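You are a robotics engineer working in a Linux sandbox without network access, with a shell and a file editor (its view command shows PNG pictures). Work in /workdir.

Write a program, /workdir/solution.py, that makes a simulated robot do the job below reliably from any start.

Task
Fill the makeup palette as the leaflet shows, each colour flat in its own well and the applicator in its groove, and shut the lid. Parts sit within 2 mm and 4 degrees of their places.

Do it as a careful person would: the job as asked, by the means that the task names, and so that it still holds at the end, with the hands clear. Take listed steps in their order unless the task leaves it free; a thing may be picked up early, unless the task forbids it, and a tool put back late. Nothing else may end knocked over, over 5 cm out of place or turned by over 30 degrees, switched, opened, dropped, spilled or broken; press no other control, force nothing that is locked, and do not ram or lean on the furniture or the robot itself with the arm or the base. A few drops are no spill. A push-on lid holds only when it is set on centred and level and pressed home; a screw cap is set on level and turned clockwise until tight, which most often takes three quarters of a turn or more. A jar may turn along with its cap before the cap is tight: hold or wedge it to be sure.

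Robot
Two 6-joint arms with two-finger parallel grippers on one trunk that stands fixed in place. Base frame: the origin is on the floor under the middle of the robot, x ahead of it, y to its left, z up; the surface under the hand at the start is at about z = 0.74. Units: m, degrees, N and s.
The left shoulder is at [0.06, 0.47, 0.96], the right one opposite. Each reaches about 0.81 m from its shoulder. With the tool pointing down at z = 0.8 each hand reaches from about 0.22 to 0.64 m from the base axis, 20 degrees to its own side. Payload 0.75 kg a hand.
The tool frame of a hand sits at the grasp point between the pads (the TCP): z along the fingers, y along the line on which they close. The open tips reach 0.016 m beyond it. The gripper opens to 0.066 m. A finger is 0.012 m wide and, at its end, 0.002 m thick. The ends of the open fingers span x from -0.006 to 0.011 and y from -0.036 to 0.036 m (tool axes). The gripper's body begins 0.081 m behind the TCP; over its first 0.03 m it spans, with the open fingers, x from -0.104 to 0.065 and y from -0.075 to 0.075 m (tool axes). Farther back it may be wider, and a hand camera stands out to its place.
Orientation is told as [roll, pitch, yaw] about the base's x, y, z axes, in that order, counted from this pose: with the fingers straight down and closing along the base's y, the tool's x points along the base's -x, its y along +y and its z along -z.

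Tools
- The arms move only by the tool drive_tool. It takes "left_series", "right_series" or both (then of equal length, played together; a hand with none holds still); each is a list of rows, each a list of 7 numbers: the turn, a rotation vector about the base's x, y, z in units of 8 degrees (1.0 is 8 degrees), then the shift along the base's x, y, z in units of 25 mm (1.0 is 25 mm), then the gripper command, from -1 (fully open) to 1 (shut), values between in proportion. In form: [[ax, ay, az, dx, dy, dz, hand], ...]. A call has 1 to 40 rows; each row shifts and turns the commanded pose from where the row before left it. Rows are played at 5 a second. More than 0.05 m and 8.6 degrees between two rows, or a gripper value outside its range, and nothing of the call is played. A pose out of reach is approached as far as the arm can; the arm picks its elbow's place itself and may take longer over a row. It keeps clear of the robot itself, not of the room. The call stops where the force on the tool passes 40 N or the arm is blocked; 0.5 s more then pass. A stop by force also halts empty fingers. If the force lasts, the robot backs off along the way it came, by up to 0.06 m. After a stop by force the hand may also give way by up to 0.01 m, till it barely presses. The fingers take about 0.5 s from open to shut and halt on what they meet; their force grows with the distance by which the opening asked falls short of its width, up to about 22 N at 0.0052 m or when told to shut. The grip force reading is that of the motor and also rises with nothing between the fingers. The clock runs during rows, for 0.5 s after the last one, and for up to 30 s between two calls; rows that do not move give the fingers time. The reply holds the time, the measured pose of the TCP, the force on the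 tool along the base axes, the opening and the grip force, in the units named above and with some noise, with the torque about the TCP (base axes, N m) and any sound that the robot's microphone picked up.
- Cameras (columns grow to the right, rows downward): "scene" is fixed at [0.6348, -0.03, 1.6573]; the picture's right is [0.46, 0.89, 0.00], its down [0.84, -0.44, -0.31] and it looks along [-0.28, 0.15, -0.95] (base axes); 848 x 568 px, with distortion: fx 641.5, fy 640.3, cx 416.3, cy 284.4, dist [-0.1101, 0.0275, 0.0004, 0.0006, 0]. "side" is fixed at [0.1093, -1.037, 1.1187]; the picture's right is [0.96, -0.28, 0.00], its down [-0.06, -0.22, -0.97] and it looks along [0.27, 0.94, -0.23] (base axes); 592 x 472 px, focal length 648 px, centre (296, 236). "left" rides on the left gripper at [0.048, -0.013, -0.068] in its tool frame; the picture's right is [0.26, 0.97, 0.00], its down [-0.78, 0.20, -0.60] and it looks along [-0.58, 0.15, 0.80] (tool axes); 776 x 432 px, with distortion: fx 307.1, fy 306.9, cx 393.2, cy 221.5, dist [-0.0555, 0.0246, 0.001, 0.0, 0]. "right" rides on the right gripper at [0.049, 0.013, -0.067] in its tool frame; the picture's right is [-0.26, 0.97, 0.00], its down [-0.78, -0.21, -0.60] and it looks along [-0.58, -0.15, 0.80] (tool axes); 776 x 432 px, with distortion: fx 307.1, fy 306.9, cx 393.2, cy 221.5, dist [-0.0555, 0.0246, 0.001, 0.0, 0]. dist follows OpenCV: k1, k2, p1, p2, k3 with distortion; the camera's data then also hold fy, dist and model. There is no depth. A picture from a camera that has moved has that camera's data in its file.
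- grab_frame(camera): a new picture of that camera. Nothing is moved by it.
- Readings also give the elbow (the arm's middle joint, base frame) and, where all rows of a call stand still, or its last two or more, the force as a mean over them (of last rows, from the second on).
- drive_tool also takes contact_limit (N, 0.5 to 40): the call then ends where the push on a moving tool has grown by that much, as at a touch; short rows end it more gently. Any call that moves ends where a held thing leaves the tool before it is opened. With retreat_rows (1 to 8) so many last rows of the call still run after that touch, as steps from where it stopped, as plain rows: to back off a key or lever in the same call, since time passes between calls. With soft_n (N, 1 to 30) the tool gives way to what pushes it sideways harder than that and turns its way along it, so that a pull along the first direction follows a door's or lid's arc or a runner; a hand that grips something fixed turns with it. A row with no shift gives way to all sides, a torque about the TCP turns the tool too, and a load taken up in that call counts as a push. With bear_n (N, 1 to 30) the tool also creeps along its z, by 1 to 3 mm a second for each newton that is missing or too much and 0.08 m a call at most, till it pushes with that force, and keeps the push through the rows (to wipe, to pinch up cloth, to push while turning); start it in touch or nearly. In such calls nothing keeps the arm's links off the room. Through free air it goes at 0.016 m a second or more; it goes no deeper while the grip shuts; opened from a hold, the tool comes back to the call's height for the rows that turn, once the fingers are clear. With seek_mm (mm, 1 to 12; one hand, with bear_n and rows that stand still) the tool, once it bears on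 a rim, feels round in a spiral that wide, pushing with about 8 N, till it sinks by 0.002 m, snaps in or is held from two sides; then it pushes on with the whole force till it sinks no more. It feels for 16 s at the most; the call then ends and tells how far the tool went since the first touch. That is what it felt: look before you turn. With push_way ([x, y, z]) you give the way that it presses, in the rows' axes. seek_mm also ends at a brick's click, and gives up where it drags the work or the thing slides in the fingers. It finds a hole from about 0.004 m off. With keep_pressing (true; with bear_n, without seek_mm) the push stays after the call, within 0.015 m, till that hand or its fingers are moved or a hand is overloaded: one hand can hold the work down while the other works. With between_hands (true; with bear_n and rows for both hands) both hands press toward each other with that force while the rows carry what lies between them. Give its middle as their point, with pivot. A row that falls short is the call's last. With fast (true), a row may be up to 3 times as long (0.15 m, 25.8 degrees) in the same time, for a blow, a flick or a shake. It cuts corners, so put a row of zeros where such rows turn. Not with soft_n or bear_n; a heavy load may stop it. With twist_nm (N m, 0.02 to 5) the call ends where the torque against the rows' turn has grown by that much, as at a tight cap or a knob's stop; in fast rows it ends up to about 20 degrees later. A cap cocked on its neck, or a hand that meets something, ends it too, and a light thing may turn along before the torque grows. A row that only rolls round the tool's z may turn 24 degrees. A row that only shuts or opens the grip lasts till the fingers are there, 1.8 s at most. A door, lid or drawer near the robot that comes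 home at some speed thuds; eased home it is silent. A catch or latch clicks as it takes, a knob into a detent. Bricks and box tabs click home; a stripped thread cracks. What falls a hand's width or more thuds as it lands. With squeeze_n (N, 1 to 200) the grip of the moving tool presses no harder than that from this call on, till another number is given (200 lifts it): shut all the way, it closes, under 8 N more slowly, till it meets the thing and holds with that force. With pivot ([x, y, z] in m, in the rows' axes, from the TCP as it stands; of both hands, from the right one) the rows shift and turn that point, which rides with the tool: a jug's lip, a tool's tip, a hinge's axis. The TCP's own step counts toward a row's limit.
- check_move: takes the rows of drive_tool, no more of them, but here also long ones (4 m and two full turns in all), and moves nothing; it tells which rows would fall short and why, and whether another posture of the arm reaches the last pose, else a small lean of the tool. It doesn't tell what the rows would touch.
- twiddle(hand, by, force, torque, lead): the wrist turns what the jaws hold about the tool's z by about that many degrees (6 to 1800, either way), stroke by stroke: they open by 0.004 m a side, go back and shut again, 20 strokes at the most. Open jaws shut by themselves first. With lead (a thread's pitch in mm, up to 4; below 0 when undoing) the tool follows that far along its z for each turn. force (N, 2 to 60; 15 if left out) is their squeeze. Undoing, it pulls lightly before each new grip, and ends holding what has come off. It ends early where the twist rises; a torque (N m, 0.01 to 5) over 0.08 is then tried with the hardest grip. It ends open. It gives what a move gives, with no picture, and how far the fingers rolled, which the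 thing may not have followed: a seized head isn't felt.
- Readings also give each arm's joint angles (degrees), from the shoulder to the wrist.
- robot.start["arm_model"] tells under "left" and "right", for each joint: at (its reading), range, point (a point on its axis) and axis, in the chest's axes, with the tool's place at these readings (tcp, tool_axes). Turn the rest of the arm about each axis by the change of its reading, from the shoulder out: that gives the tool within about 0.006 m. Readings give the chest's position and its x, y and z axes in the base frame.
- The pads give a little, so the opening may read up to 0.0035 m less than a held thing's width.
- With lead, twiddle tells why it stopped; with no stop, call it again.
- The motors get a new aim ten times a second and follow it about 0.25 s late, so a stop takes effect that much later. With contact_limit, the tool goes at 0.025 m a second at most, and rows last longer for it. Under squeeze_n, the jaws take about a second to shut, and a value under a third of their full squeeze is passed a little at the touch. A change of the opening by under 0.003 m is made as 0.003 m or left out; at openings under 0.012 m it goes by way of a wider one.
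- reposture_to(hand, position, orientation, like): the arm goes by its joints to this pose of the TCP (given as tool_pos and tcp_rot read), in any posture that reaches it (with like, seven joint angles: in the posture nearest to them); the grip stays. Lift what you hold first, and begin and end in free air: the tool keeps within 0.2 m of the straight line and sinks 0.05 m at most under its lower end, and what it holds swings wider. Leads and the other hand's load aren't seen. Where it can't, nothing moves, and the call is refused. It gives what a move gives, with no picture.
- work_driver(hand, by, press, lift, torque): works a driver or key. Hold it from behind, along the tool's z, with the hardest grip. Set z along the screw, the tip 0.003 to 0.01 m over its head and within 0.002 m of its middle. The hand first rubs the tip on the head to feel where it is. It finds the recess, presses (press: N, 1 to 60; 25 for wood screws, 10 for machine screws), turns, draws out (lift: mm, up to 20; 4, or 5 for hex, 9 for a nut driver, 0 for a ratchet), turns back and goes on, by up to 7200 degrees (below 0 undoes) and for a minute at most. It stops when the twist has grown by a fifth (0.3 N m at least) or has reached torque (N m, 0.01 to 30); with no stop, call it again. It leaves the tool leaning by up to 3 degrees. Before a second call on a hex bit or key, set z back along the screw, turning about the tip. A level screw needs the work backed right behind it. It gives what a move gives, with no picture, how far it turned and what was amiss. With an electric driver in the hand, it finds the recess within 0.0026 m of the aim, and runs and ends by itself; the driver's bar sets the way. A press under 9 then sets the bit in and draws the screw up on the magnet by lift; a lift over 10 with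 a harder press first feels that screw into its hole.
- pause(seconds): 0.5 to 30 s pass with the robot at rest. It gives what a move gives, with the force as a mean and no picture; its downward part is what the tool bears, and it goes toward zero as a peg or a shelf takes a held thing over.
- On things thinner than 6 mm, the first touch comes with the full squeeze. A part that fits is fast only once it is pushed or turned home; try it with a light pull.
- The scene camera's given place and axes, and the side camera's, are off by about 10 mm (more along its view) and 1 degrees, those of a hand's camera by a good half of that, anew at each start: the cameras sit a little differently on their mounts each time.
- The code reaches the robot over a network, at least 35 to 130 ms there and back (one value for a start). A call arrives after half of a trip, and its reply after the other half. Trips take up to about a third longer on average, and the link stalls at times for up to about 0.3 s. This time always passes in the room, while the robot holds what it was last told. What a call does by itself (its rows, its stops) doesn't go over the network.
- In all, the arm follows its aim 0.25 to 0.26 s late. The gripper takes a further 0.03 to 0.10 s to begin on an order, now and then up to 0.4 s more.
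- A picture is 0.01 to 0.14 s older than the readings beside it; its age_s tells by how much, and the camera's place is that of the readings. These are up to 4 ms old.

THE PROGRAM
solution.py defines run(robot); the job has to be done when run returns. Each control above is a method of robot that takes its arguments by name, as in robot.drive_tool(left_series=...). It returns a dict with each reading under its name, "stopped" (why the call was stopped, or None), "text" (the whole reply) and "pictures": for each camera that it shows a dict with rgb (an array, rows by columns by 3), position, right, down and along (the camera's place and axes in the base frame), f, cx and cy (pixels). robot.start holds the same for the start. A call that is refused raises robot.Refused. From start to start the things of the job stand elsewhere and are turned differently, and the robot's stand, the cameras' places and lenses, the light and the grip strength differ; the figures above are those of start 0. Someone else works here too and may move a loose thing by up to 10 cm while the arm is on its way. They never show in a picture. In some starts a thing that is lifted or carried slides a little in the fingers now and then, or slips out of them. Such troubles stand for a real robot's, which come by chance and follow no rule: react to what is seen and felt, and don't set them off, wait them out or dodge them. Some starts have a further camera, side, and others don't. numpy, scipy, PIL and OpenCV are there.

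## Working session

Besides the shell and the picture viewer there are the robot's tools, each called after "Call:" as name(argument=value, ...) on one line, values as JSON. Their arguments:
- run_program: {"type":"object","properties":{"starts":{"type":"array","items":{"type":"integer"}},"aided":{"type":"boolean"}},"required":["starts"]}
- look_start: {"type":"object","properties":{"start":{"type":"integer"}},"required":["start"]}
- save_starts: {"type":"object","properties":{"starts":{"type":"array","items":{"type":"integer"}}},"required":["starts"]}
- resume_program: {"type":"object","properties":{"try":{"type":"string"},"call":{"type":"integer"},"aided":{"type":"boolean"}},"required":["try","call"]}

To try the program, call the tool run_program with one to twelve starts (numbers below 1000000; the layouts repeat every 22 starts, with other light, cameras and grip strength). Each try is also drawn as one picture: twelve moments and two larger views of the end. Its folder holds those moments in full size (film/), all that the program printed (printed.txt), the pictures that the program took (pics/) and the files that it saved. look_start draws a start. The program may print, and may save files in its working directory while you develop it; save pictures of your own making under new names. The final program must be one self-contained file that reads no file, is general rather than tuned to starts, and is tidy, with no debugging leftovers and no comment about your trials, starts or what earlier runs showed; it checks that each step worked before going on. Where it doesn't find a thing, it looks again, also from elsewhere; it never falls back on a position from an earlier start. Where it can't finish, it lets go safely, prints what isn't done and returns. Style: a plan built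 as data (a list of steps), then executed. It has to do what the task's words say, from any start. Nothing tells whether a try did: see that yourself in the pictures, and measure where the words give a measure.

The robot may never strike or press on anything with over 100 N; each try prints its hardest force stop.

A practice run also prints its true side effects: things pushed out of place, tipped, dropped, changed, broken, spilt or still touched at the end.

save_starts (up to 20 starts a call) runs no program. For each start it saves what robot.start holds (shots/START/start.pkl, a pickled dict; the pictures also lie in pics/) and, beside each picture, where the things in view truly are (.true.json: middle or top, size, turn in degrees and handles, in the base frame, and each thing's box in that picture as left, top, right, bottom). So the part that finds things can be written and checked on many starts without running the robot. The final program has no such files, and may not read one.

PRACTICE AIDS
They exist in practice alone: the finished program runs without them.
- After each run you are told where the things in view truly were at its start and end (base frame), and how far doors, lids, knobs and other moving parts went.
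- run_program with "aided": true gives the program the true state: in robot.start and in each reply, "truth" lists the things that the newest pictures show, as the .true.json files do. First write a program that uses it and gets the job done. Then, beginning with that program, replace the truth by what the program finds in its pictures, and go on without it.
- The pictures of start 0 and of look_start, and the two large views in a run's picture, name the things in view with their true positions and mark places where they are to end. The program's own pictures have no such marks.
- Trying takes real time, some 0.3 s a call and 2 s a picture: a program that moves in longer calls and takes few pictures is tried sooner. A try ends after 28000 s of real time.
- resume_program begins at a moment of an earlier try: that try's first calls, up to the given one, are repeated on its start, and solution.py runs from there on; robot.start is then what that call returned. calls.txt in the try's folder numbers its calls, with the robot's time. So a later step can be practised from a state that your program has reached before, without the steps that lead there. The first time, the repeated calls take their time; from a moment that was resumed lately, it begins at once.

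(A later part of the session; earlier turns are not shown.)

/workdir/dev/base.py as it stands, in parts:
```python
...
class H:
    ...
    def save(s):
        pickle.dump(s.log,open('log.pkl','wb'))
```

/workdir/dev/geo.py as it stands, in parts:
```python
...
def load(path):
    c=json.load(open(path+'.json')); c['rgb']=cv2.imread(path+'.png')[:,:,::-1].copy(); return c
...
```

```bash
cd /workdir; cat src/f_routes.py src/g_job.py; cat dev/e8.py dev/hook.py dev/lib.py
```

```text
# ---------------------------------------------------------------- grasps and routes

GRIP_DEPTH = 4.5
TRAVEL_LEVEL = RAIL_LEVEL + 20

Stance = namedtuple("Stance", "arm camera_on_top tilt heading")
Grasp = namedtuple("Grasp", "strain take give")


def grip_point(stance):
    """The place near the fingertips' lowest corner that takes hold, in the tool frame."""
    return TIP + (-4.3 if stance.camera_on_top else 4.3, 0, 0)


def hand_pose(stance, place):
    """The tool pose whose fingers lean by the tilt toward the heading, close level and have their grip at place."""
    rotation = rot_z(stance.heading) @ rot_y(-stance.tilt) @ POINTING_DOWN @ rot_z(180 * stance.camera_on_top)
    return pose(place - rotation @ grip_point(stance), rotation)


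def box_points(*ranges):
    points = grid(*(np.linspace(low, high, int((high - low) / 16) + 2) for low, high in ranges))
    return points[np.isclose(points[..., None], ranges).any((1, 2))]


HAND_POINTS = np.vstack([box_points((-28, 28), (-75, 75), (-100, -76)), box_points((-35, 35), (-35, 35), (-240, -100)),
                         box_points((-112, -55), (-23, 23), (-150, -103)), box_points((44, 66), (-26, 26), (-88, -66)),
                         box_points((-33, 33), (-55, 55), (-76, -45))])
FINGER_POINTS = np.vstack([grid((-1.5, 9), (-25, 0, 25), [15.5]), grid((-11, 14), (-35, 0, 35), [-12])])


class Room:
    """What the hands must keep clear of: the things on the table, the open lid and the leaflet behind them."""

    def __init__(self):
        self.lid, self.back = None, np.inf

    def clearance(self, tool):
        hand, fingers = carry(tool, HAND_POINTS), carry(tool, FINGER_POINTS)
        points = np.vstack([hand, fingers])
        gaps = [hand[:, 2].min() - RAIL_LEVEL + 10, (self.back + 0.3 * (points[:, 2] - TABLE) - points[:, 0]).min()]
        if self.lid is not None:
            beyond = abs(carry(inv(self.lid), points) + (0, LID_LENGTH / 2, 0)) - (PALETTE_HALF[0], LID_LENGTH / 2, 4)
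            gaps.append(norm(np.maximum(beyond, 0), axis=1).min())
        return min(gaps)

    def strain(self, stance, place, heights=(0, 30)):
        """How awkward it is to stand so at these heights over the place; infinite where it can't be done."""
        total = ((stance.tilt + (-28 if stance.camera_on_top else 28)) / 22) ** 2
        for height in heights:
            tool = hand_pose(stance, place + np.array([0, 0, height]))
            joints = stance.arm.joints_for(tool)
            margins = np.minimum(joints - JOINT_LOW, JOINT_HIGH - joints)
            gap = self.clearance(tool) if margins.min() > 1.5 else 0
            if gap < 6:
                return np.inf
            total += (np.square(np.maximum(15 - margins, 0) / 12).sum() + (max(28 - gap, 0) / 10) ** 2) / len(heights)
        return total

    def route(self, arm, goal, level=TRAVEL_LEVEL):
        """Joint angles along a clear way to the goal, kept as low as it can be."""
        ends = arm.tool, goal
        needed = min(18, *(self.clearance(end) - 3 for end in ends))
        detours = sorted(grid((0, 40, 110, 180), (0, 50, 110, 180), (0, 1)), key=lambda detour: detour @ (1.5, 1, 1))
        for rise, retreat, homeward in detours:
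            vias = []
            for end in ends:
                back = (arm.shoulder - end[:3, 3] if homeward else -end[:3, 2]) * (1, 1, 0)
                lift = max(level + rise - carry(end, TIP)[2], 0)
                vias.append(pose(retreat * unit(back) + (0, 0, lift)) @ end)
            corners = [ends[0], *vias, goal]
            path = [joints for start, end in zip(corners, corners[1:]) for joints in arm.line(start, end)]
            if arm.can_follow(path) and all(self.clearance(arm.tool_at(joints)) >= needed for joints in path):
                return path
        raise Mishap(f"the {arm.name} arm has no clear way")


def lid_frame(palette, angle):
    """The frame on the hinge from which the lid runs along -y."""
    return palette @ pose((0, HINGE_Y, LID_RISE), turned((-angle, 0, 0)))


def best_grasp(room, arms, part, source, target):
    """The least awkward stances for taking the part at the source pose and setting it down at the target pose."""
    turn = yaw_of(target) - yaw_of(source)
    headings = {ROUND: np.arange(0, 360, 10), OBLONG: np.arange(0, 360, 90), STICK: np.arange(0, 360, 180)}[part.half]
    best, choice = np.inf, (None, None)
    for arm, camera_on_top, tilt in product(arms, (True, False), (10, 18, 26, 34, 40)):
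        costs, joints, stances = [], [], []
        for frame, start in ((source, yaw_of(source)), (target, yaw_of(source) + turn)):
            stances.append([Stance(arm, camera_on_top, tilt, start + heading) for heading in headings])
            costs.append(np.array([room.strain(stance, frame[:3, 3]) for stance in stances[-1]]))
            joints.append(np.array([arm.joints_for(hand_pose(stance, frame[:3, 3])) for stance in stances[-1]]))
        swing = abs(joints[0][:, None] - joints[1]).max(2) / 90
        total = (costs[0] + abs(joints[0] - arm.joints).max(1) / 400)[:, None] + 1.5 * costs[1] + swing ** 2
        if part.half != ROUND:
            total[(headings[:, None] - headings) % 180 != 0] = np.inf
        i, j = np.unravel_index(total.argmin(), total.shape)
        if total[i, j] < best:
            best, choice = total[i, j], (stances[0][i], stances[1][j])
    return Grasp(best, *choice)


# ---------------------------------------------------------------- the job

UP = np.array([0, 0, 1.0])


def width_across(part, frame, heading):
    return 2 * part.half[int(abs(wrap(heading - yaw_of(frame), 180)) < 45)]


class Job:
    def __init__(self, robot):
        self.arms = [Arm(robot, "left"), Arm(robot, "right")]
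        self.parts = [Part(*row) for row in LEAFLET]
        self.sight, self.room = Sight(robot, self.arms, self.parts), Room()
        self.parked = set()

    # ---- moving about

    def travel(self, arm, goal):
        """Takes a hand to the goal by a clear way, with the other one out of the way."""
        for other in self.arms:
            if other is not arm:
                self.park(other)
        self.move(arm, goal)

    def move(self, arm, goal):
        if self.sight.palette is not None:
            self.room.lid = lid_frame(self.sight.palette, LID_OPEN)
        self.parked.discard(arm)
        arm.follow(self.room.route(arm, goal))

    def park(self, arm):
        if arm not in self.parked:
            self.move(arm, hand_pose(Stance(arm, False, 0, 0), np.array([230, arm.shoulder[1], 980])))
            self.parked.add(arm)

    def easiest_stance(self, arms, place, tilts=(18, 26, 34)):
        stances = [Stance(*choice) for choice in product(arms, (True, False), tilts, range(0, 360, 15))]
        costs = [self.room.strain(stance, place, [0]) for stance in stances]
        costs = [cost + abs(s.arm.joints_for(hand_pose(s, place)) - s.arm.joints).max() / 300 for cost, s in zip(costs, stances)]
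        if min(costs) == np.inf:
            raise Mishap("no hand reaches there")
        return stances[np.argmin(costs)]

    def hover(self, arms, place, **options):
        stance = self.easiest_stance(arms, place, **options)
        self.travel(stance.arm, hand_pose(stance, place))
        return stance.arm

    # ---- looking

    def survey(self, register=False):
        for arm in self.arms:
            self.park(arm)
        view, found = self.sight.scene_view(register)
        if not found:
            raise Mishap("the palette is not in sight")
        for part in self.parts:
            if part.seated is None:
                part.pose = find_part(view, part, np.array([*WORK_MIDDLE, RAIL_LEVEL]), 400)
                dbg(part.name, None if part.pose is None else part.pose[:3, 3], level=2)
        self.room.lid = lid_frame(self.sight.palette, LID_OPEN)
        self.room.back = max(part.pose[0, 3] for part in self.parts[:9] if part.pose is not None) + 45

    def calibrate(self, arm):
        """Learns where the camera sits from the fingers, and the joints' errors from looks at the palette."""
        self.hover([arm], self.sight.palette[:3, 3] + (-50, -60 * arm.side, 110), tilts=[26])
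        shots = []
        for width in (24, 45, FULL_OPENING):
            arm.open_to(width)
            shots.append(self.sight.shoot(arm))
        mount = fit_mount(shots)
        if mount is None:
            raise Mishap(f"the {arm.name} fingers don't show clearly")
        arm.mount = mount
        self.sight.see_palette(shots[-1])
        for offset, tilt in (((-30, -70 * arm.side, 50), 12), ((-30, -20 * arm.side, 40), 38)):
            self.hover([arm], self.sight.palette[:3, 3] + offset, tilts=[tilt])
            self.sight.see_palette(self.sight.shoot(arm))

    # ---- the parts

    def fill(self, part):
        if part.pose is None:
            self.survey()
        grasp = self.approach(part)
        held = self.take(part, grasp.take)
        self.insert(part, grasp.give, held)

    def approach(self, part):
        """Brings a hand over the part and returns the grasp that suits where it is seen from there."""
        for _ in range(3):
            planned = part.pose
            grasp = best_grasp(self.room, self.arms, part, planned, self.sight.palette @ part.seat)
            if grasp.take is None:
                raise Mishap(f"no hand can bring the {part.name} to its place")
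            dbg('grasp', part.name, grasp.take.arm.name, grasp.take[1:], grasp.give[1:], round(grasp.strain, 1))
            arm = grasp.take.arm
            self.travel(arm, hand_pose(grasp.take, planned[:3, 3] + 30 * UP))
            arm.open_to(width_across(part, planned, grasp.take.heading) + 16)
            self.sight.see_part(self.sight.shoot(arm), part, True)
            turn = 0 if part.half == ROUND else wrap(yaw_of(part.pose) - yaw_of(planned), 180)
            if apart(part.pose, planned) < 12 and abs(turn) < 10:
                return grasp._replace(take=grasp.take._replace(heading=grasp.take.heading + turn))
        raise Mishap(f"the {part.name} doesn't stay in one place")

    def take(self, part, stance):
        """Picks the part up and returns its pose in the tool frame."""
        arm, point, before = stance.arm, grip_point(stance), part.pose
        arm.go_straight(hand_pose(stance, part.pose[:3, 3] + 7 * UP), 8)
        self.sight.see_part(self.sight.shoot(arm), part, False)
        if apart(part.pose, before) > 8:
            raise Mishap(f"the {part.name} has moved")
        missing = arm.sink(point, part.pose[:3, 3] - GRIP_DEPTH * UP, 1.3, GRIP_DEPTH - 1)
        dbg('at grip', missing)
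        width = width_across(part, part.pose, stance.heading)
        arm.open_to(width + 4)
        arm.open_to(0)
        dbg('width', arm.width)
        if not width - 4.5 < arm.width < width + 1.5:
            raise Mishap(f"the fingers missed the {part.name}")
        quarter = 0 if part.half == ROUND else 90 * round(wrap(yaw_of(part.pose) - stance.heading) / 90)
        held = inv(arm.tool) @ pose(part.pose[:3, 3], rot_z(stance.heading + quarter))
        held[1, 3], part.pose = 0, None
        arm.go_straight(pose(22 * UP) @ arm.tool, 8)
        return held

    def poised(self, part, stance, held, seat, height):
        """The tool pose, as near to the stance as can be, that holds the part at this height over the seat."""
        wanted = yaw_of(hand_pose(stance, UP) @ held)
        yaw = wanted if part.half == ROUND else wanted + wrap(yaw_of(seat) - wanted, 180)
        return pose(seat[:3, 3] + height * UP, rot_z(yaw)) @ inv(held)

    def insert(self, part, stance, held):
        arm = stance.arm
        for height, go in ((WELL_DEPTH + 20, partial(self.travel, arm)), (WELL_DEPTH + 6, partial(arm.go_straight, stride=6))):
            go(self.poised(part, stance, held, self.sight.palette @ part.seat, height))
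            shot = self.sight.shoot(arm)
            held = self.sight.see_held(shot, part, held)
            self.sight.see_palette(shot, [carry(held, part.hull(1))])
        base = carry(held, -PART_HEIGHT * UP)
        missing = arm.sink(base, carry(self.sight.palette @ part.well, -2.2 * UP), 0.8, 3)
        dbg('at release', missing)
        arm.open_to(arm.width + 8)
        arm.go_straight(pose(30 * UP) @ arm.tool, 6)
        shot = self.sight.shoot(arm)
        part.seated = part.seat
        self.sight.see_palette(shot)
        off = self.sight.see_seated(shot, part)
        dbg('truth', part)


def run(robot):
    job=Job(robot); job.survey()
    for a in job.arms[::-1]: job.calibrate(a)
    job.survey(True)
    for p in job.parts[:2]+job.parts[9:10]+job.parts[12:]:
        job.fill(p)


import pickle as _pickle, time as _time, traceback as _tb
_LOG=[]
def dbg(*a,level=1):
    if a[0]=='truth':
        p=a[1]; n=p.name if p.half==STICK else p.name+(' eyeshadow pan' if p.half==ROUND else ' pan'); T=ROBOT.truth
        if n not in T or 'makeup palette' not in T: return
        w=T['makeup palette']; W=pose(np.array(w['centre'][:2]+[.754])*1000,rot_z(w['yaw']))@pose((0,-2,0))
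        a=('TRUTH',n,carry(inv(W@p.well),np.array(T[n]['centre'])*1000+[0,0,4]),'tilt',T[n].get('tilt'),'yaw',T[n].get('yaw',0)-w['yaw'],'palette',w['centre'],w['yaw'])
    line=f'[{len(ROBOT.log)-1}] '+' '.join(str(x) for x in a); _LOG.append(('  ' if level>1 else '')+line)
    if level<=1: print(line)
class _Logged:
    def __init__(s,r):
        s._r=r; s.start=r.start; s.Refused=r.Refused; s.log=[('start',{},r.start)]; s.truth={}
        s._note(r.start)
    def _note(s,rep):
        for t in rep.get('truth',[]) or []: s.truth[t['name']]=t
    def __getattr__(s,n):
        f=getattr(s._r,n)
        def g(**k):
            rep=f(**k); s._note(rep)
            d={a:b for a,b in rep.items() if a!='text' or rep.get('stopped') or 'heard' in b or 'sound' in b or 'short' in b or 'microphone' in b}
            if d.get('pictures'): d['pictures']={c:{a:b for a,b in p.items() if a!='rgb'} for c,p in d['pictures'].items()}
            s.log.append((n,k,d))
            if 'text' in d and n!='grab_frame': dbg('TEXT',[l for l in d['text'].split('\n') if not l.startswith(('left_','right_','chest','time_s','truth'))])
            return rep
        return g
_run=run
def run(robot):
    global ROBOT
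    ROBOT=r=_Logged(robot); np.set_printoptions(suppress=True,precision=2,linewidth=200,legacy='1.25')
    try: _run(r)
    except Exception: dbg(_tb.format_exc())
    finally:
        r.log[0]=('start',{},{**robot.start,'pictures':{c:{a:b for a,b in p.items() if a!='rgb'} for c,p in robot.start['pictures'].items()}})
        _pickle.dump(r.log,open('log.pkl','wb')); open('debug.txt','w').write('\n'.join(_LOG)); print('calls',len(r.log),'cpu',round(_time.process_time(),1))
import sys,pickle,json,glob,time,os
sys.path.append('/workdir/dev'); from mont import mont
for f in sorted(glob.glob('/workdir/src/*.py')): exec(compile(open(f).read(),f,'exec'))
np.set_printoptions(suppress=True,precision=2,linewidth=180)
def toolpose(rep,h): return pose(np.array(rep[h+'_tool_pos'])*1000,Rotation.from_euler('xyz',rep[h+'_tcp_rot'],degrees=True).as_matrix()@np.diag([-1.,1,-1]))
def data(starts=(0,12,21)):
    for s in starts:
        L=pickle.load(open(f'/workdir/runs/007_start{s}/log.pkl','rb'))
        for i,e in enumerate(L):
            if e.get('pictures'):
                j=i
                while 'left_tool_pos' not in L[j]: j-=1
                c=list(e['pictures'])[0]
                yield s,i,c,e['tag'],e['pictures'][c],L[j],{t['name']:t for t in e['truth']}
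def tname(p): return p.name if p.half==STICK else p.name+(' eyeshadow pan' if p.half==ROUND else ' pan')
def tpose(t):
    if t['name']=='makeup palette': return pose(np.array(t['centre'][:2]+[.754])*1000,rot_z(t['yaw']))@pose((0,-2,0))
    return pose(np.array(t['centre'])*1000+[0,0,4],rot_z(t.get('yaw',0)))
def canvas(v,gamma=1): return (255*np.clip(v.rgb[:,:,::-1]/255,0,1)**gamma*(.6+.4*v.free[...,None])).astype(np.uint8).copy()
def dots(im,uv,c=(0,255,0),r=16):
    for a in uv:
        if abs(a).max()<3000: cv2.circle(im,tuple(np.round(a*16).astype(int)),r,c,-1,cv2.LINE_AA,4)
def dbg(*a,level=1):
    if level<=VERBOSE: print(*a)
VERBOSE=0
```

```bash
cd /workdir; ls runs/011_start0 runs/011_start0/pics | head -80; cat runs/011_start0/debug.txt | tail -70
```

```text
runs/011_start0:
calls.txt
debug.txt
film
film.png
log.pkl
pics
printed.txt
solution.py

runs/011_start0/pics:
000_left.json
000_left.png
000_right.json
000_right.png
000_scene.json
000_scene.png
000_side.json
000_side.png
007_scene.json
007_scene.png
011_right.json
011_right.png
013_right.json
013_right.png
015_right.json
015_right.png
018_right.json
018_right.png
021_right.json
021_right.png
028_left.json
028_left.png
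030_left.json
030_left.png
032_left.json
032_left.png
035_left.json
035_left.png
037_left.json
037_left.png
041_scene.json
041_scene.png
045_left.json
045_left.png
047_left.json
047_left.png
064_left.json
064_left.png
067_left.json
067_left.png
097_left.json
097_left.png
  [32] black [459.04 218.31 764.  ]
  [32] highlighter [ 465.56 -166.3   764.  ]
  [32] blusher [ 410.13 -167.51  764.  ]
  [32] bronzer [ 520.52 -165.34  764.  ]
  [32] applicator [ 466.1  -231.58  764.  ]
[32] grasp white left (True, 34, 20.00721076820134) (True, 34, 0.505373252170287) 1.3
[35] part white 1.0 found [-1.25  1.14 -0.02] residual [-0.    0.   -0.06 -0.15 -0.33  0.  ] z 763.9986916073849
[37] part white 0.98 found [-0.23 -0.05  1.15] residual [-0.13  0.02  0.74 -0.1  -0.22 -0.92] z 764.0661243420798
  [37] sink [ 1.61 -1.71 -5.32]
  [38] sink [ 0.97 -0.98 -4.8 ]
  [39] sink [ 0.74 -0.8  -4.93]
  [40] sink [-0.39  0.63 -4.4 ]
  [41] sink [-0.82  0.52 -4.03]
  [42] sink [ 0.51 -0.22 -2.55]
  [43] sink [ 1.03 -0.12 -1.04]
  [44] sink [ 0.03 -0.36 -0.86]
  [45] sink [-0.74 -0.22 -0.69]
  [46] sink [ 0.08 -0.73  0.51]
[46] at grip [ 0.08 -0.73  0.51]
[48] width 24.6
[51] held 0.85 22 [-0.35  0.53 -0.74 -0.06 -2.87 -0.  ]
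  [51] palette fit 0.94 95
[51] palette 0.94 95 [-0.49 -0.97 -0.46  0.11 -0.12  0.2 ]
[53] held 0.92 24 [-0.23 -0.21  1.08 -0.1   0.09  0.  ]
  [53] palette fit 0.98 100
[53] palette 0.98 100 [-0.03  0.18 -0.05  0.02  0.06 -0.09]
  [53] sink [ 0.66  0.57 -9.63]
  [54] sink [ 0.46  0.38 -7.62]
  [55] sink [-0.59 -0.64 -5.91]
  [56] sink [-0.16 -0.66 -4.91]
  [57] sink [-0.27 -0.48 -3.52]
  [58] sink [-0.27 -0.38 -3.23]
  [59] sink [-0.36 -0.11 -3.04]
  [60] sink [-0.56 -0.11 -2.93]
  [61] sink [-0.8  -0.14 -2.87]
  [62] sink [-1.2   0.09 -2.65]
  [63] sink [-1.3   0.   -2.45]
  [64] sink [-1.11 -0.32 -2.17]
  [65] sink [-0.96 -0.42 -2.14]
  [66] sink [-0.91 -0.34 -2.17]
  [67] sink [-0.91 -0.32 -2.17]
  [68] sink [-0.91 -0.42 -1.97]
  [69] sink [-0.86 -0.43 -2.  ]
  [70] sink [-0.76 -0.43 -2.  ]
  [71] sink [-0.67 -0.32 -2.  ]
  [72] sink [-0.27 -0.34 -2.11]
  [73] sink [-0.27 -0.34 -2.11]
  [74] sink [-0.27 -0.34 -2.11]
  [75] sink [-0.26 -0.37 -2.02]
  [76] sink [-0.36 -0.25 -2.01]
[76] at release [-0.36 -0.25 -2.01]
  [79] palette fit 0.74 145
  [79] palette fit 0.74 145
  [79] palette fit 0.74 145
[79] Traceback (most recent call last):
  File "solution.py", line 1092, in run
    try: _run(r)
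         ~~~~^^^
  File "solution.py", line 1059, in run
    job.fill(p)
    ~~~~~~~~^^^
  File "solution.py", line 989, in fill
    self.insert(part, grasp.give, held)
    ~~~~~~~~~~~^^^^^^^^^^^^^^^^^^^^^^^^
  File "solution.py", line 1049, in insert
    self.sight.see_palette(shot)
    ~~~~~~~~~~~~~~~~~~~~~~^^^^^^
  File "solution.py", line 751, in see_palette
    raise Mishap("the palette is not where it was")
<run_path>.Mishap: the palette is not where it was
```

View /workdir/start0/pics/000_scene.png

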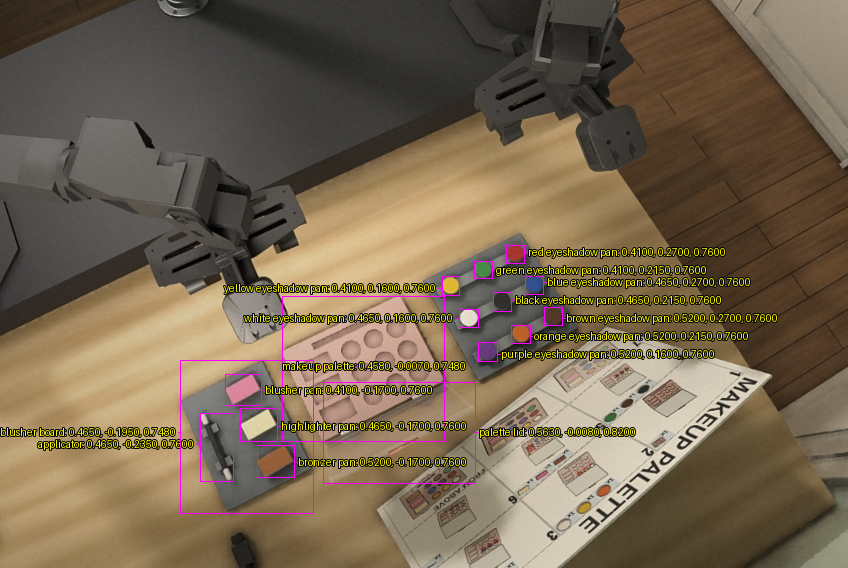

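```bash
cd /workdir; python3 -c "
from PIL import Image
a=[Image.open(f'runs/011_start0/pics/{n}_left.png').convert('RGB') for n in ('067','097')]
o=Image.new('RGB',(1552,1728))
for i,x in enumerate(a): o.paste(x.resize((1552,864),Image.LANCZOS),(0,864*i))
o.save('/tmp/a.png')"; tail -30 runs/011_start0/printed.txt | cut -c1-300; python3 - <<'E'
import pickle
L=pickle.load(open('/workdir/runs/011_start0/log.pkl','rb'))
for n,k,d in L[-2:]:
    for t in d.get('truth',[]): print(t)
E
```

```text
[27] palette 1.0 157 [-2.44 -0.08 -0.02 -0.02 -0.27 -0.78]
[29] palette 0.98 277 [-0.87  0.26  0.22 -0.07  0.18 -0.44]
[32] grasp white left (True, 34, 20.00721076820134) (True, 34, 0.505373252170287) 1.3
[35] part white 1.0 found [-1.25  1.14 -0.02] residual [-0.    0.   -0.06 -0.15 -0.33  0.  ] z 763.9986916073849
[37] part white 0.98 found [-0.23 -0.05  1.15] residual [-0.13  0.02  0.74 -0.1  -0.22 -0.92] z 764.0661243420798
[46] at grip [ 0.08 -0.73  0.51]
[48] width 24.6
[51] held 0.85 22 [-0.35  0.53 -0.74 -0.06 -2.87 -0.  ]
[51] palette 0.94 95 [-0.49 -0.97 -0.46  0.11 -0.12  0.2 ]
[53] held 0.92 24 [-0.23 -0.21  1.08 -0.1   0.09  0.  ]
[53] palette 0.98 100 [-0.03  0.18 -0.05  0.02  0.06 -0.09]
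[76] at release [-0.36 -0.25 -2.01]
[79] Traceback (most recent call last):
  File "solution.py", line 1092, in run
    try: _run(r)
         ~~~~^^^
  File "solution.py", line 1059, in run
    job.fill(p)
    ~~~~~~~~^^^
  File "solution.py", line 989, in fill
    self.insert(part, grasp.give, held)
    ~~~~~~~~~~~^^^^^^^^^^^^^^^^^^^^^^^^
  File "solution.py", line 1049, in insert
    self.sight.see_palette(shot)
    ~~~~~~~~~~~~~~~~~~~~~~^^^^^^
  File "solution.py", line 751, in see_palette
    raise Mishap("the palette is not where it was")
<run_path>.Mishap: the palette is not where it was

calls 80 cpu 16.5
{'name': 'makeup palette', 'centre': [0.395, -0.016, 0.748], 'size': [0.19, 0.146, 0.017], 'yaw': -91.0, 'tilt': 0, 'foot_top_z': [0.74, 0.756]}
{'name': 'white eyeshadow pan', 'centre': [0.437, 0.053, 0.756], 'size': [0.026, 0.026, 0.008], 'yaw': -115.0, 'tilt': 12, 'foot_top_z': [0.748, 0.763]}
{'name': 'yellow eyeshadow pan', 'centre': [0.41, 0.16, 0.76], 'size': [0.026, 0.026, 0.008], 'yaw': -90.0, 'tilt': 0, 'foot_top_z': [0.756, 0.764]}
{'name': 'orange eyeshadow pan', 'centre': [0.52, 0.215, 0.76], 'size': [0.026, 0.026, 0.008], 'yaw': -90.0, 'tilt': 0, 'foot_top_z': [0.756, 0.764]}
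{'name': 'red eyeshadow pan', 'centre': [0.41, 0.27, 0.76], 'size': [0.026, 0.026, 0.008], 'yaw': -90.0, 'tilt': 0, 'foot_top_z': [0.756, 0.764]}
{'name': 'purple eyeshadow pan', 'centre': [0.52, 0.16, 0.76], 'size': [0.026, 0.026, 0.008], 'yaw': -90.0, 'tilt': 0, 'foot_top_z': [0.756, 0.764]}
{'name': 'blue eyeshadow pan', 'centre': [0.465, 0.27, 0.76], 'size': [0.026, 0.026, 0.008], 'yaw': -90.0, 'tilt': 0, 'foot_top_z': [0.756, 0.764]}
{'name': 'green eyeshadow pan', 'centre': [0.41, 0.215, 0.76], 'size': [0.026, 0.026, 0.008], 'yaw': -90.0, 'tilt': 0, 'foot_top_z': [0.756, 0.764]}
{'name': 'brown eyeshadow pan', 'centre': [0.52, 0.27, 0.76], 'size': [0.026, 0.026, 0.008], 'yaw': -90.0, 'tilt': 0, 'foot_top_z': [0.756, 0.764]}
{'name': 'black eyeshadow pan', 'centre': [0.465, 0.215, 0.76], 'size': [0.026, 0.026, 0.008], 'yaw': -90.0, 'tilt': 0, 'foot_top_z': [0.756, 0.764]}
{'name': 'highlighter pan', 'centre': [0.465, -0.17, 0.76], 'size': [0.044, 0.026, 0.008], 'yaw': -87.0, 'tilt': 0, 'foot_top_z': [0.756, 0.764]}
{'name': 'blusher pan', 'centre': [0.41, -0.17, 0.76], 'size': [0.044, 0.026, 0.008], 'yaw': -87.0, 'tilt': 0, 'foot_top_z': [0.756, 0.764]}
{'name': 'bronzer pan', 'centre': [0.52, -0.17, 0.76], 'size': [0.044, 0.026, 0.008], 'yaw': -87.0, 'tilt': 0, 'foot_top_z': [0.756, 0.764]}
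{'name': 'applicator', 'centre': [0.465, -0.235, 0.76], 'size': [0.1, 0.008, 0.008], 'yaw': 0.0, 'tilt': 0, 'foot_top_z': [0.756, 0.763]}
{'name': 'palette lid', 'centre': [0.502, -0.017, 0.819], 'handles': [[0.533, -0.018, 0.885]], 'moves': 'turns', 'axis': [0.01, 1.0, 0.0], 'pivot': [0.466, -0.017, 0.754], 'now': 115.0, 'shut_open': [0.0, 115.0]}
{'name': 'eyeshadow board', 'centre': [0.465, 0.215, 0.748], 'size': [0.17, 0.17, 0.016], 'yaw': -90.0, 'tilt': 0, 'foot_top_z': [0.74, 0.756]}
{'name': 'makeup palette', 'centre': [0.395, -0.016, 0.748], 'size': [0.19, 0.146, 0.017], 'yaw': -91.0, 'tilt': 0, 'foot_top_z': [0.74, 0.756]}
{'name': 'white eyeshadow pan', 'centre': [0.437, 0.053, 0.756], 'size': [0.026, 0.026, 0.008], 'yaw': -115.0, 'tilt': 12, 'foot_top_z': [0.748, 0.763]}
{'name': 'yellow eyeshadow pan', 'centre': [0.41, 0.16, 0.76], 'size': [0.026, 0.026, 0.008], 'yaw': -90.0, 'tilt': 0, 'foot_top_z': [0.756, 0.764]}
{'name': 'orange eyeshadow pan', 'centre': [0.52, 0.215, 0.76], 'size': [0.026, 0.026, 0.008], 'yaw': -90.0, 'tilt': 0, 'foot_top_z': [0.756, 0.764]}
{'name': 'red eyeshadow pan', 'centre': [0.41, 0.27, 0.76], 'size': [0.026, 0.026, 0.008], 'yaw': -90.0, 'tilt': 0, 'foot_top_z': [0.756, 0.764]}
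{'name': 'purple eyeshadow pan', 'centre': [0.52, 0.16, 0.76], 'size': [0.026, 0.026, 0.008], 'yaw': -90.0, 'tilt': 0, 'foot_top_z': [0.756, 0.764]}
{'name': 'blue eyeshadow pan', 'centre': [0.465, 0.27, 0.76], 'size': [0.026, 0.026, 0.008], 'yaw': -90.0, 'tilt': 0, 'foot_top_z': [0.756, 0.764]}
{'name': 'green eyeshadow pan', 'centre': [0.41, 0.215, 0.76], 'size': [0.026, 0.026, 0.008], 'yaw': -90.0, 'tilt': 0, 'foot_top_z': [0.756, 0.764]}
{'name': 'brown eyeshadow pan', 'centre': [0.52, 0.27, 0.76], 'size': [0.026, 0.026, 0.008], 'yaw': -90.0, 'tilt': 0, 'foot_top_z': [0.756, 0.764]}
{'name': 'black eyeshadow pan', 'centre': [0.465, 0.215, 0.76], 'size': [0.026, 0.026, 0.008], 'yaw': -90.0, 'tilt': 0, 'foot_top_z': [0.756, 0.764]}
{'name': 'highlighter pan', 'centre': [0.465, -0.17, 0.76], 'size': [0.044, 0.026, 0.008], 'yaw': -87.0, 'tilt': 0, 'foot_top_z': [0.756, 0.764]}
{'name': 'blusher pan', 'centre': [0.41, -0.17, 0.76], 'size': [0.044, 0.026, 0.008], 'yaw': -87.0, 'tilt': 0, 'foot_top_z': [0.756, 0.764]}
{'name': 'bronzer pan', 'centre': [0.52, -0.17, 0.76], 'size': [0.044, 0.026, 0.008], 'yaw': -87.0, 'tilt': 0, 'foot_top_z': [0.756, 0.764]}
{'name': 'applicator', 'centre': [0.465, -0.235, 0.76], 'size': [0.1, 0.008, 0.008], 'yaw': 0.0, 'tilt': 0, 'foot_top_z': [0.756, 0.763]}
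{'name': 'palette lid', 'centre': [0.502, -0.017, 0.819], 'handles': [[0.533, -0.018, 0.885]], 'moves': 'turns', 'axis': [0.01, 1.0, 0.0], 'pivot': [0.466, -0.017, 0.754], 'now': 115.0, 'shut_open': [0.0, 115.0]}
{'name': 'eyeshadow board', 'centre': [0.465, 0.215, 0.748], 'size': [0.17, 0.17, 0.016], 'yaw': -90.0, 'tilt': 0, 'foot_top_z': [0.74, 0.756]}
```

View /tmp/a.png

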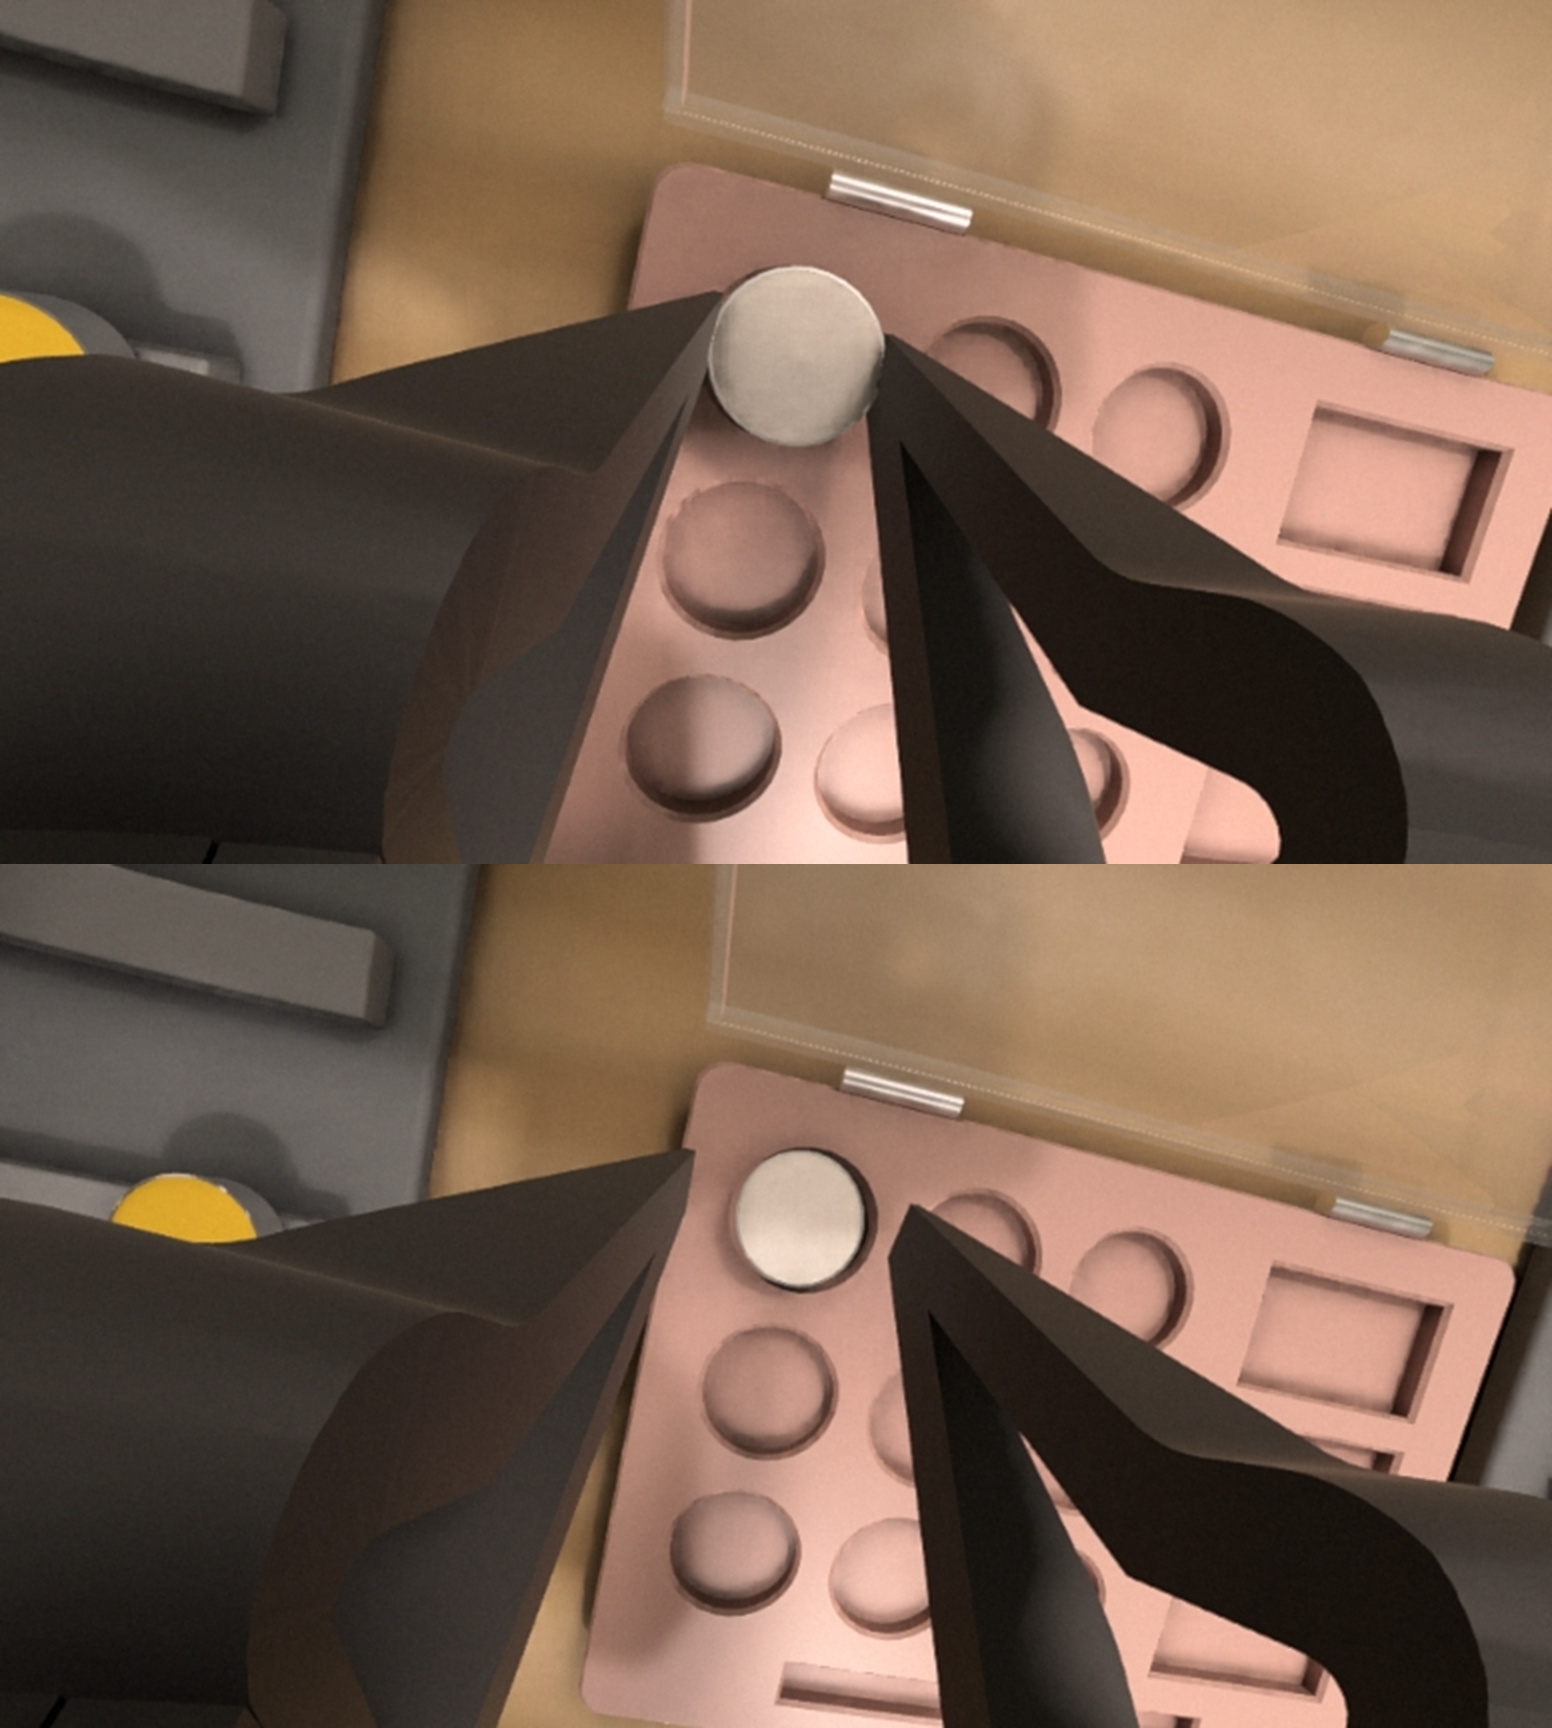

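```bash
cd /workdir; python3 - <<'E'
import pickle,numpy as np
L=pickle.load(open('/workdir/runs/011_start0/log.pkl','rb'))
for i,(n,k,d) in enumerate(L):
    if i<44: continue
    T={t['name']:t for t in d.get('truth',[])}
    w=T.get('white eyeshadow pan',{}); p=T.get('makeup palette',{})
    print(i,n[:5],d.get('left_tool_pos'),d.get('left_tcp_rot'),d.get('left_width'),d.get('left_ft_force'),w.get('centre'),w.get('tilt'),w.get('foot_top_z'),p.get('centre'),p.get('yaw'))
E
cat runs/011_start0/pics/097_left.json | head -50; ls shots/0/pics; head -c 1500 shots/0/pics/*scene.true.json
```

```text
44 drive [0.4506, 0.1516, 0.7731] [1.2, 33.2, -160.9] 0.0421 [-6.7, 8.1, 2.7] [0.465, 0.16, 0.76] 0 [0.756, 0.764] [0.395, -0.015, 0.748] -90.0
45 drive [0.4514, 0.1514, 0.7729] [1.1, 33.3, -160.7] 0.0421 [-7.2, 8.6, 3.7] [0.465, 0.16, 0.76] 0 [0.756, 0.764] [0.395, -0.015, 0.748] -90.0
46 drive [0.4506, 0.1519, 0.7717] [0.9, 33.2, -160.9] 0.0421 [2.2, -2.9, 2.9] [0.465, 0.16, 0.76] 0 [0.756, 0.764] [0.395, -0.015, 0.748] -90.0
47 drive [0.4498, 0.152, 0.7701] [1.1, 33.2, -161.2] 0.03 [3.5, -4.5, 0.8] [0.465, 0.16, 0.76] 0 [0.756, 0.764] [0.395, -0.015, 0.748] -90.0
48 drive [0.4485, 0.1531, 0.7699] [0.6, 33.2, -161.2] 0.0246 [-1.9, 3.8, 3.1] [0.463, 0.163, 0.76] 0 [0.756, 0.764] [0.395, -0.015, 0.748] -90.0
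49 drive [0.4462, 0.1536, 0.791] [0.4, 33.1, -160.9] 0.0246 [5.3, -6.5, -6.0] [0.461, 0.163, 0.781] 0 [0.777, 0.785] [0.395, -0.015, 0.748] -90.0
50 drive [0.4208, 0.0458, 0.7875] [0.7, 33.8, 179.1] 0.0246 [-7.4, 10.6, 2.3] [0.437, 0.052, 0.777] 0 [0.773, 0.781] [0.395, -0.015, 0.748] -90.0
51 grab_ None None None None [0.437, 0.052, 0.777] 0 [0.773, 0.781] [0.395, -0.015, 0.748] -90.0
52 drive [0.4212, 0.0461, 0.7759] [0.6, 31.2, 179.2] 0.0246 [-5.7, 8.2, 3.0] [0.436, 0.053, 0.765] 3 [0.76, 0.769] [0.395, -0.015, 0.748] -90.0
53 grab_ None None None None [0.436, 0.053, 0.765] 3 [0.76, 0.769] [0.395, -0.015, 0.748] -90.0
54 drive [0.4215, 0.0462, 0.7739] [0.3, 31.0, 179.3] 0.0246 [-7.5, 11.1, 3.5] [0.437, 0.053, 0.762] 3 [0.758, 0.767] [0.395, -0.015, 0.748] -90.0
55 drive [0.4226, 0.0472, 0.7722] [0.3, 30.9, 179.4] 0.0246 [-5.2, 7.8, 4.4] [0.438, 0.054, 0.761] 3 [0.756, 0.765] [0.395, -0.015, 0.748] -90.0
56 drive [0.4222, 0.0472, 0.7712] [0.1, 30.8, 179.2] 0.0246 [-5.6, 9.5, 2.2] [0.437, 0.054, 0.76] 3 [0.755, 0.764] [0.395, -0.015, 0.748] -90.0
57 drive [0.4223, 0.047, 0.7698] [0.0, 30.8, 179.1] 0.0246 [-6.7, 10.4, 2.6] [0.438, 0.054, 0.758] 3 [0.754, 0.763] [0.395, -0.015, 0.748] -90.0
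58 drive [0.4223, 0.0469, 0.7695] [0.0, 30.8, 179.1] 0.0246 [-5.9, 10.4, 4.1] [0.438, 0.053, 0.758] 3 [0.753, 0.763] [0.395, -0.015, 0.748] -90.0
59 drive [0.4224, 0.0466, 0.7693] [-0.1, 30.8, 179.1] 0.0246 [-6.6, 10.8, 3.3] [0.438, 0.053, 0.758] 3 [0.753, 0.762] [0.395, -0.015, 0.748] -90.0
60 drive [0.4226, 0.0466, 0.7692] [-0.1, 30.8, 179.1] 0.0246 [-6.1, 11.6, 5.2] [0.437, 0.053, 0.757] 4 [0.752, 0.762] [0.395, -0.015, 0.748] -90.0
61 drive [0.4228, 0.0466, 0.7691] [-0.2, 30.9, 179.1] 0.0246 [-5.5, 10.0, 7.4] [0.437, 0.053, 0.757] 4 [0.752, 0.762] [0.395, -0.015, 0.748] -90.0
62 drive [0.4232, 0.0464, 0.7689] [-0.2, 30.9, 178.9] 0.0246 [1.5, 0.2, 6.0] [0.438, 0.053, 0.757] 4 [0.752, 0.762] [0.395, -0.015, 0.748] -90.0
63 drive [0.4233, 0.0465, 0.7687] [-0.2, 30.9, 178.8] 0.0246 [0.3, -0.5, 6.2] [0.438, 0.054, 0.757] 4 [0.752, 0.762] [0.395, -0.015, 0.748] -90.0
64 drive [0.4231, 0.0468, 0.7684] [-0.5, 30.9, 178.4] 0.0246 [-2.6, 5.7, 6.5] [0.438, 0.054, 0.757] 4 [0.751, 0.762] [0.395, -0.015, 0.748] -90.0
65 drive [0.423, 0.0469, 0.7684] [-0.5, 30.8, 178.4] 0.0246 [-2.1, 6.3, 6.7] [0.438, 0.054, 0.757] 4 [0.751, 0.762] [0.395, -0.015, 0.748] -90.0
66 drive [0.4229, 0.0468, 0.7684] [-0.5, 30.9, 178.5] 0.0246 [4.5, -2.9, 5.7] [0.438, 0.054, 0.757] 4 [0.751, 0.762] [0.395, -0.015, 0.748] -90.0
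67 drive [0.4229, 0.0468, 0.7684] [-0.5, 30.9, 178.4] 0.0246 [5.0, -4.6, 5.1] [0.438, 0.054, 0.756] 4 [0.751, 0.762] [0.395, -0.015, 0.748] -90.0
68 drive [0.4229, 0.0469, 0.7682] [-0.6, 30.9, 178.2] 0.0246 [6.6, -6.6, 5.6] [0.438, 0.054, 0.756] 4 [0.751, 0.762] [0.395, -0.015, 0.748] -90.0
69 drive [0.4228, 0.0469, 0.7682] [-0.6, 31.0, 178.2] 0.0246 [6.7, -5.9, 5.3] [0.437, 0.054, 0.756] 4 [0.751, 0.762] [0.395, -0.015, 0.748] -90.0
70 drive [0.4227, 0.0469, 0.7682] [-0.7, 31.0, 178.0] 0.0246 [7.1, -6.6, 5.1] [0.437, 0.054, 0.756] 4 [0.751, 0.762] [0.395, -0.015, 0.748] -90.0
71 drive [0.4226, 0.0468, 0.7682] [-0.7, 31.0, 178.0] 0.0246 [4.9, -4.8, 5.3] [0.437, 0.054, 0.756] 4 [0.751, 0.762] [0.395, -0.015, 0.748] -90.0
72 drive [0.4222, 0.0468, 0.7683] [-0.8, 31.0, 177.9] 0.0246 [4.5, -2.8, 3.6] [0.437, 0.054, 0.756] 4 [0.751, 0.762] [0.395, -0.015, 0.748] -90.0
73 drive [0.4222, 0.0468, 0.7683] [-0.8, 31.0, 177.9] 0.0246 [-0.2, 6.1, 6.6] [0.437, 0.054, 0.756] 4 [0.751, 0.762] [0.395, -0.015, 0.748] -90.0
74 drive [0.4222, 0.0468, 0.7683] [-0.8, 31.0, 177.9] 0.0246 [-2.6, 10.0, 9.2] [0.437, 0.054, 0.756] 4 [0.751, 0.762] [0.395, -0.015, 0.748] -90.0
75 drive [0.4222, 0.0468, 0.7682] [-0.9, 31.0, 177.9] 0.0246 [-2.7, 13.0, 10.2] [0.437, 0.054, 0.756] 4 [0.751, 0.762] [0.395, -0.015, 0.748] -90.0
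76 drive [0.4223, 0.0467, 0.7682] [-0.8, 31.0, 178.0] 0.0246 [-3.5, 12.9, 11.7] [0.437, 0.054, 0.756] 4 [0.751, 0.762] [0.395, -0.015, 0.748] -90.0
77 drive [0.4225, 0.048, 0.7681] [-1.3, 31.0, 178.0] 0.0305 [-4.9, 11.6, 12.3] [0.437, 0.053, 0.756] 12 [0.748, 0.763] [0.395, -0.016, 0.748] -91.0
78 drive [0.4207, 0.0492, 0.7963] [-1.9, 30.6, 177.6] 0.0327 [4.9, -7.4, -6.3] [0.437, 0.053, 0.756] 12 [0.748, 0.763] [0.395, -0.016, 0.748] -91.0
79 grab_ None None None None [0.437, 0.053, 0.756] 12 [0.748, 0.763] [0.395, -0.016, 0.748] -91.0
{"position": [0.4271, 0.0594, 0.8791], "right": [0.1957, -0.9753, 0.1028], "down": [-0.9765, -0.1841, 0.1123], "along": [-0.0905, -0.1223, -0.9883], "f": 307.1, "cx": 393.2, "cy": 221.5, "fy": 306.9, "dist": [-0.0555, 0.0246, 0.001, 0.0, 0], "model": "radial", "age_s": 0.043}000_left.json
000_left.png
000_left.true.json
000_right.json
000_right.png
000_right.true.json
000_scene.json
000_scene.png
000_scene.true.json
000_side.json
000_side.png
000_side.true.json
{"time_s": 0.0, "things": [{"name": "makeup palette", "centre": [0.458, -0.007, 0.748], "size": [0.19, 0.146, 0.017], "yaw": -91.0, "tilt": 0, "foot_top_z": [0.74, 0.756], "box": [282, 296, 444, 441]}, {"name": "white eyeshadow pan", "centre": [0.465, 0.16, 0.76], "size": [0.026, 0.026, 0.008], "yaw": -90.0, "tilt": 0, "foot_top_z": [0.756, 0.764], "box": [459, 309, 478, 327]}, {"name": "yellow eyeshadow pan", "centre": [0.41, 0.16, 0.76], "size": [0.026, 0.026, 0.008], "yaw": -90.0, "tilt": 0, "foot_top_z": [0.756, 0.764], "box": [442, 276, 459, 295]}, {"name": "orange eyeshadow pan", "centre": [0.52, 0.215, 0.76], "size": [0.026, 0.026, 0.008], "yaw": -90.0, "tilt": 0, "foot_top_z": [0.756, 0.764], "box": [511, 325, 530, 343]}, {"name": "red eyeshadow pan", "centre": [0.41, 0.27,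 0.76], "size": [0.026, 0.026, 0.008], "yaw": -90.0, "tilt": 0, "foot_top_z": [0.756, 0.764], "box": [506, 245, 524, 263]}, {"name": "purple eyeshadow pan", "centre": [0.52, 0.16, 0.76], "size": [0.026, 0.026, 0.008], "yaw": -90.0, "tilt": 0, "foot_top_z": [0.756, 0.764], "box": [478, 342, 497, 361]}, {"name": "blue eyeshadow pan", "centre": [0.465, 0.27, 0.76], "size": [0.026, 0.026, 0.008], "yaw": -90.0, "tilt": 0, "foot_top_z": [0.756, 0.764], "box": [525, 276, 543, 294]}, {"name": "green eyeshadow pan", "centre": [0.41, 0.215, 0.76], "size": [0.026, 0.026, 0.008], "yaw": -90.0, "tilt": 0, "foot_top_z": [0.756, 0.764], "box": [474, 261, 492, 278]}, {"name": "brown eyeshadow pan", "centre": [0.52,
```

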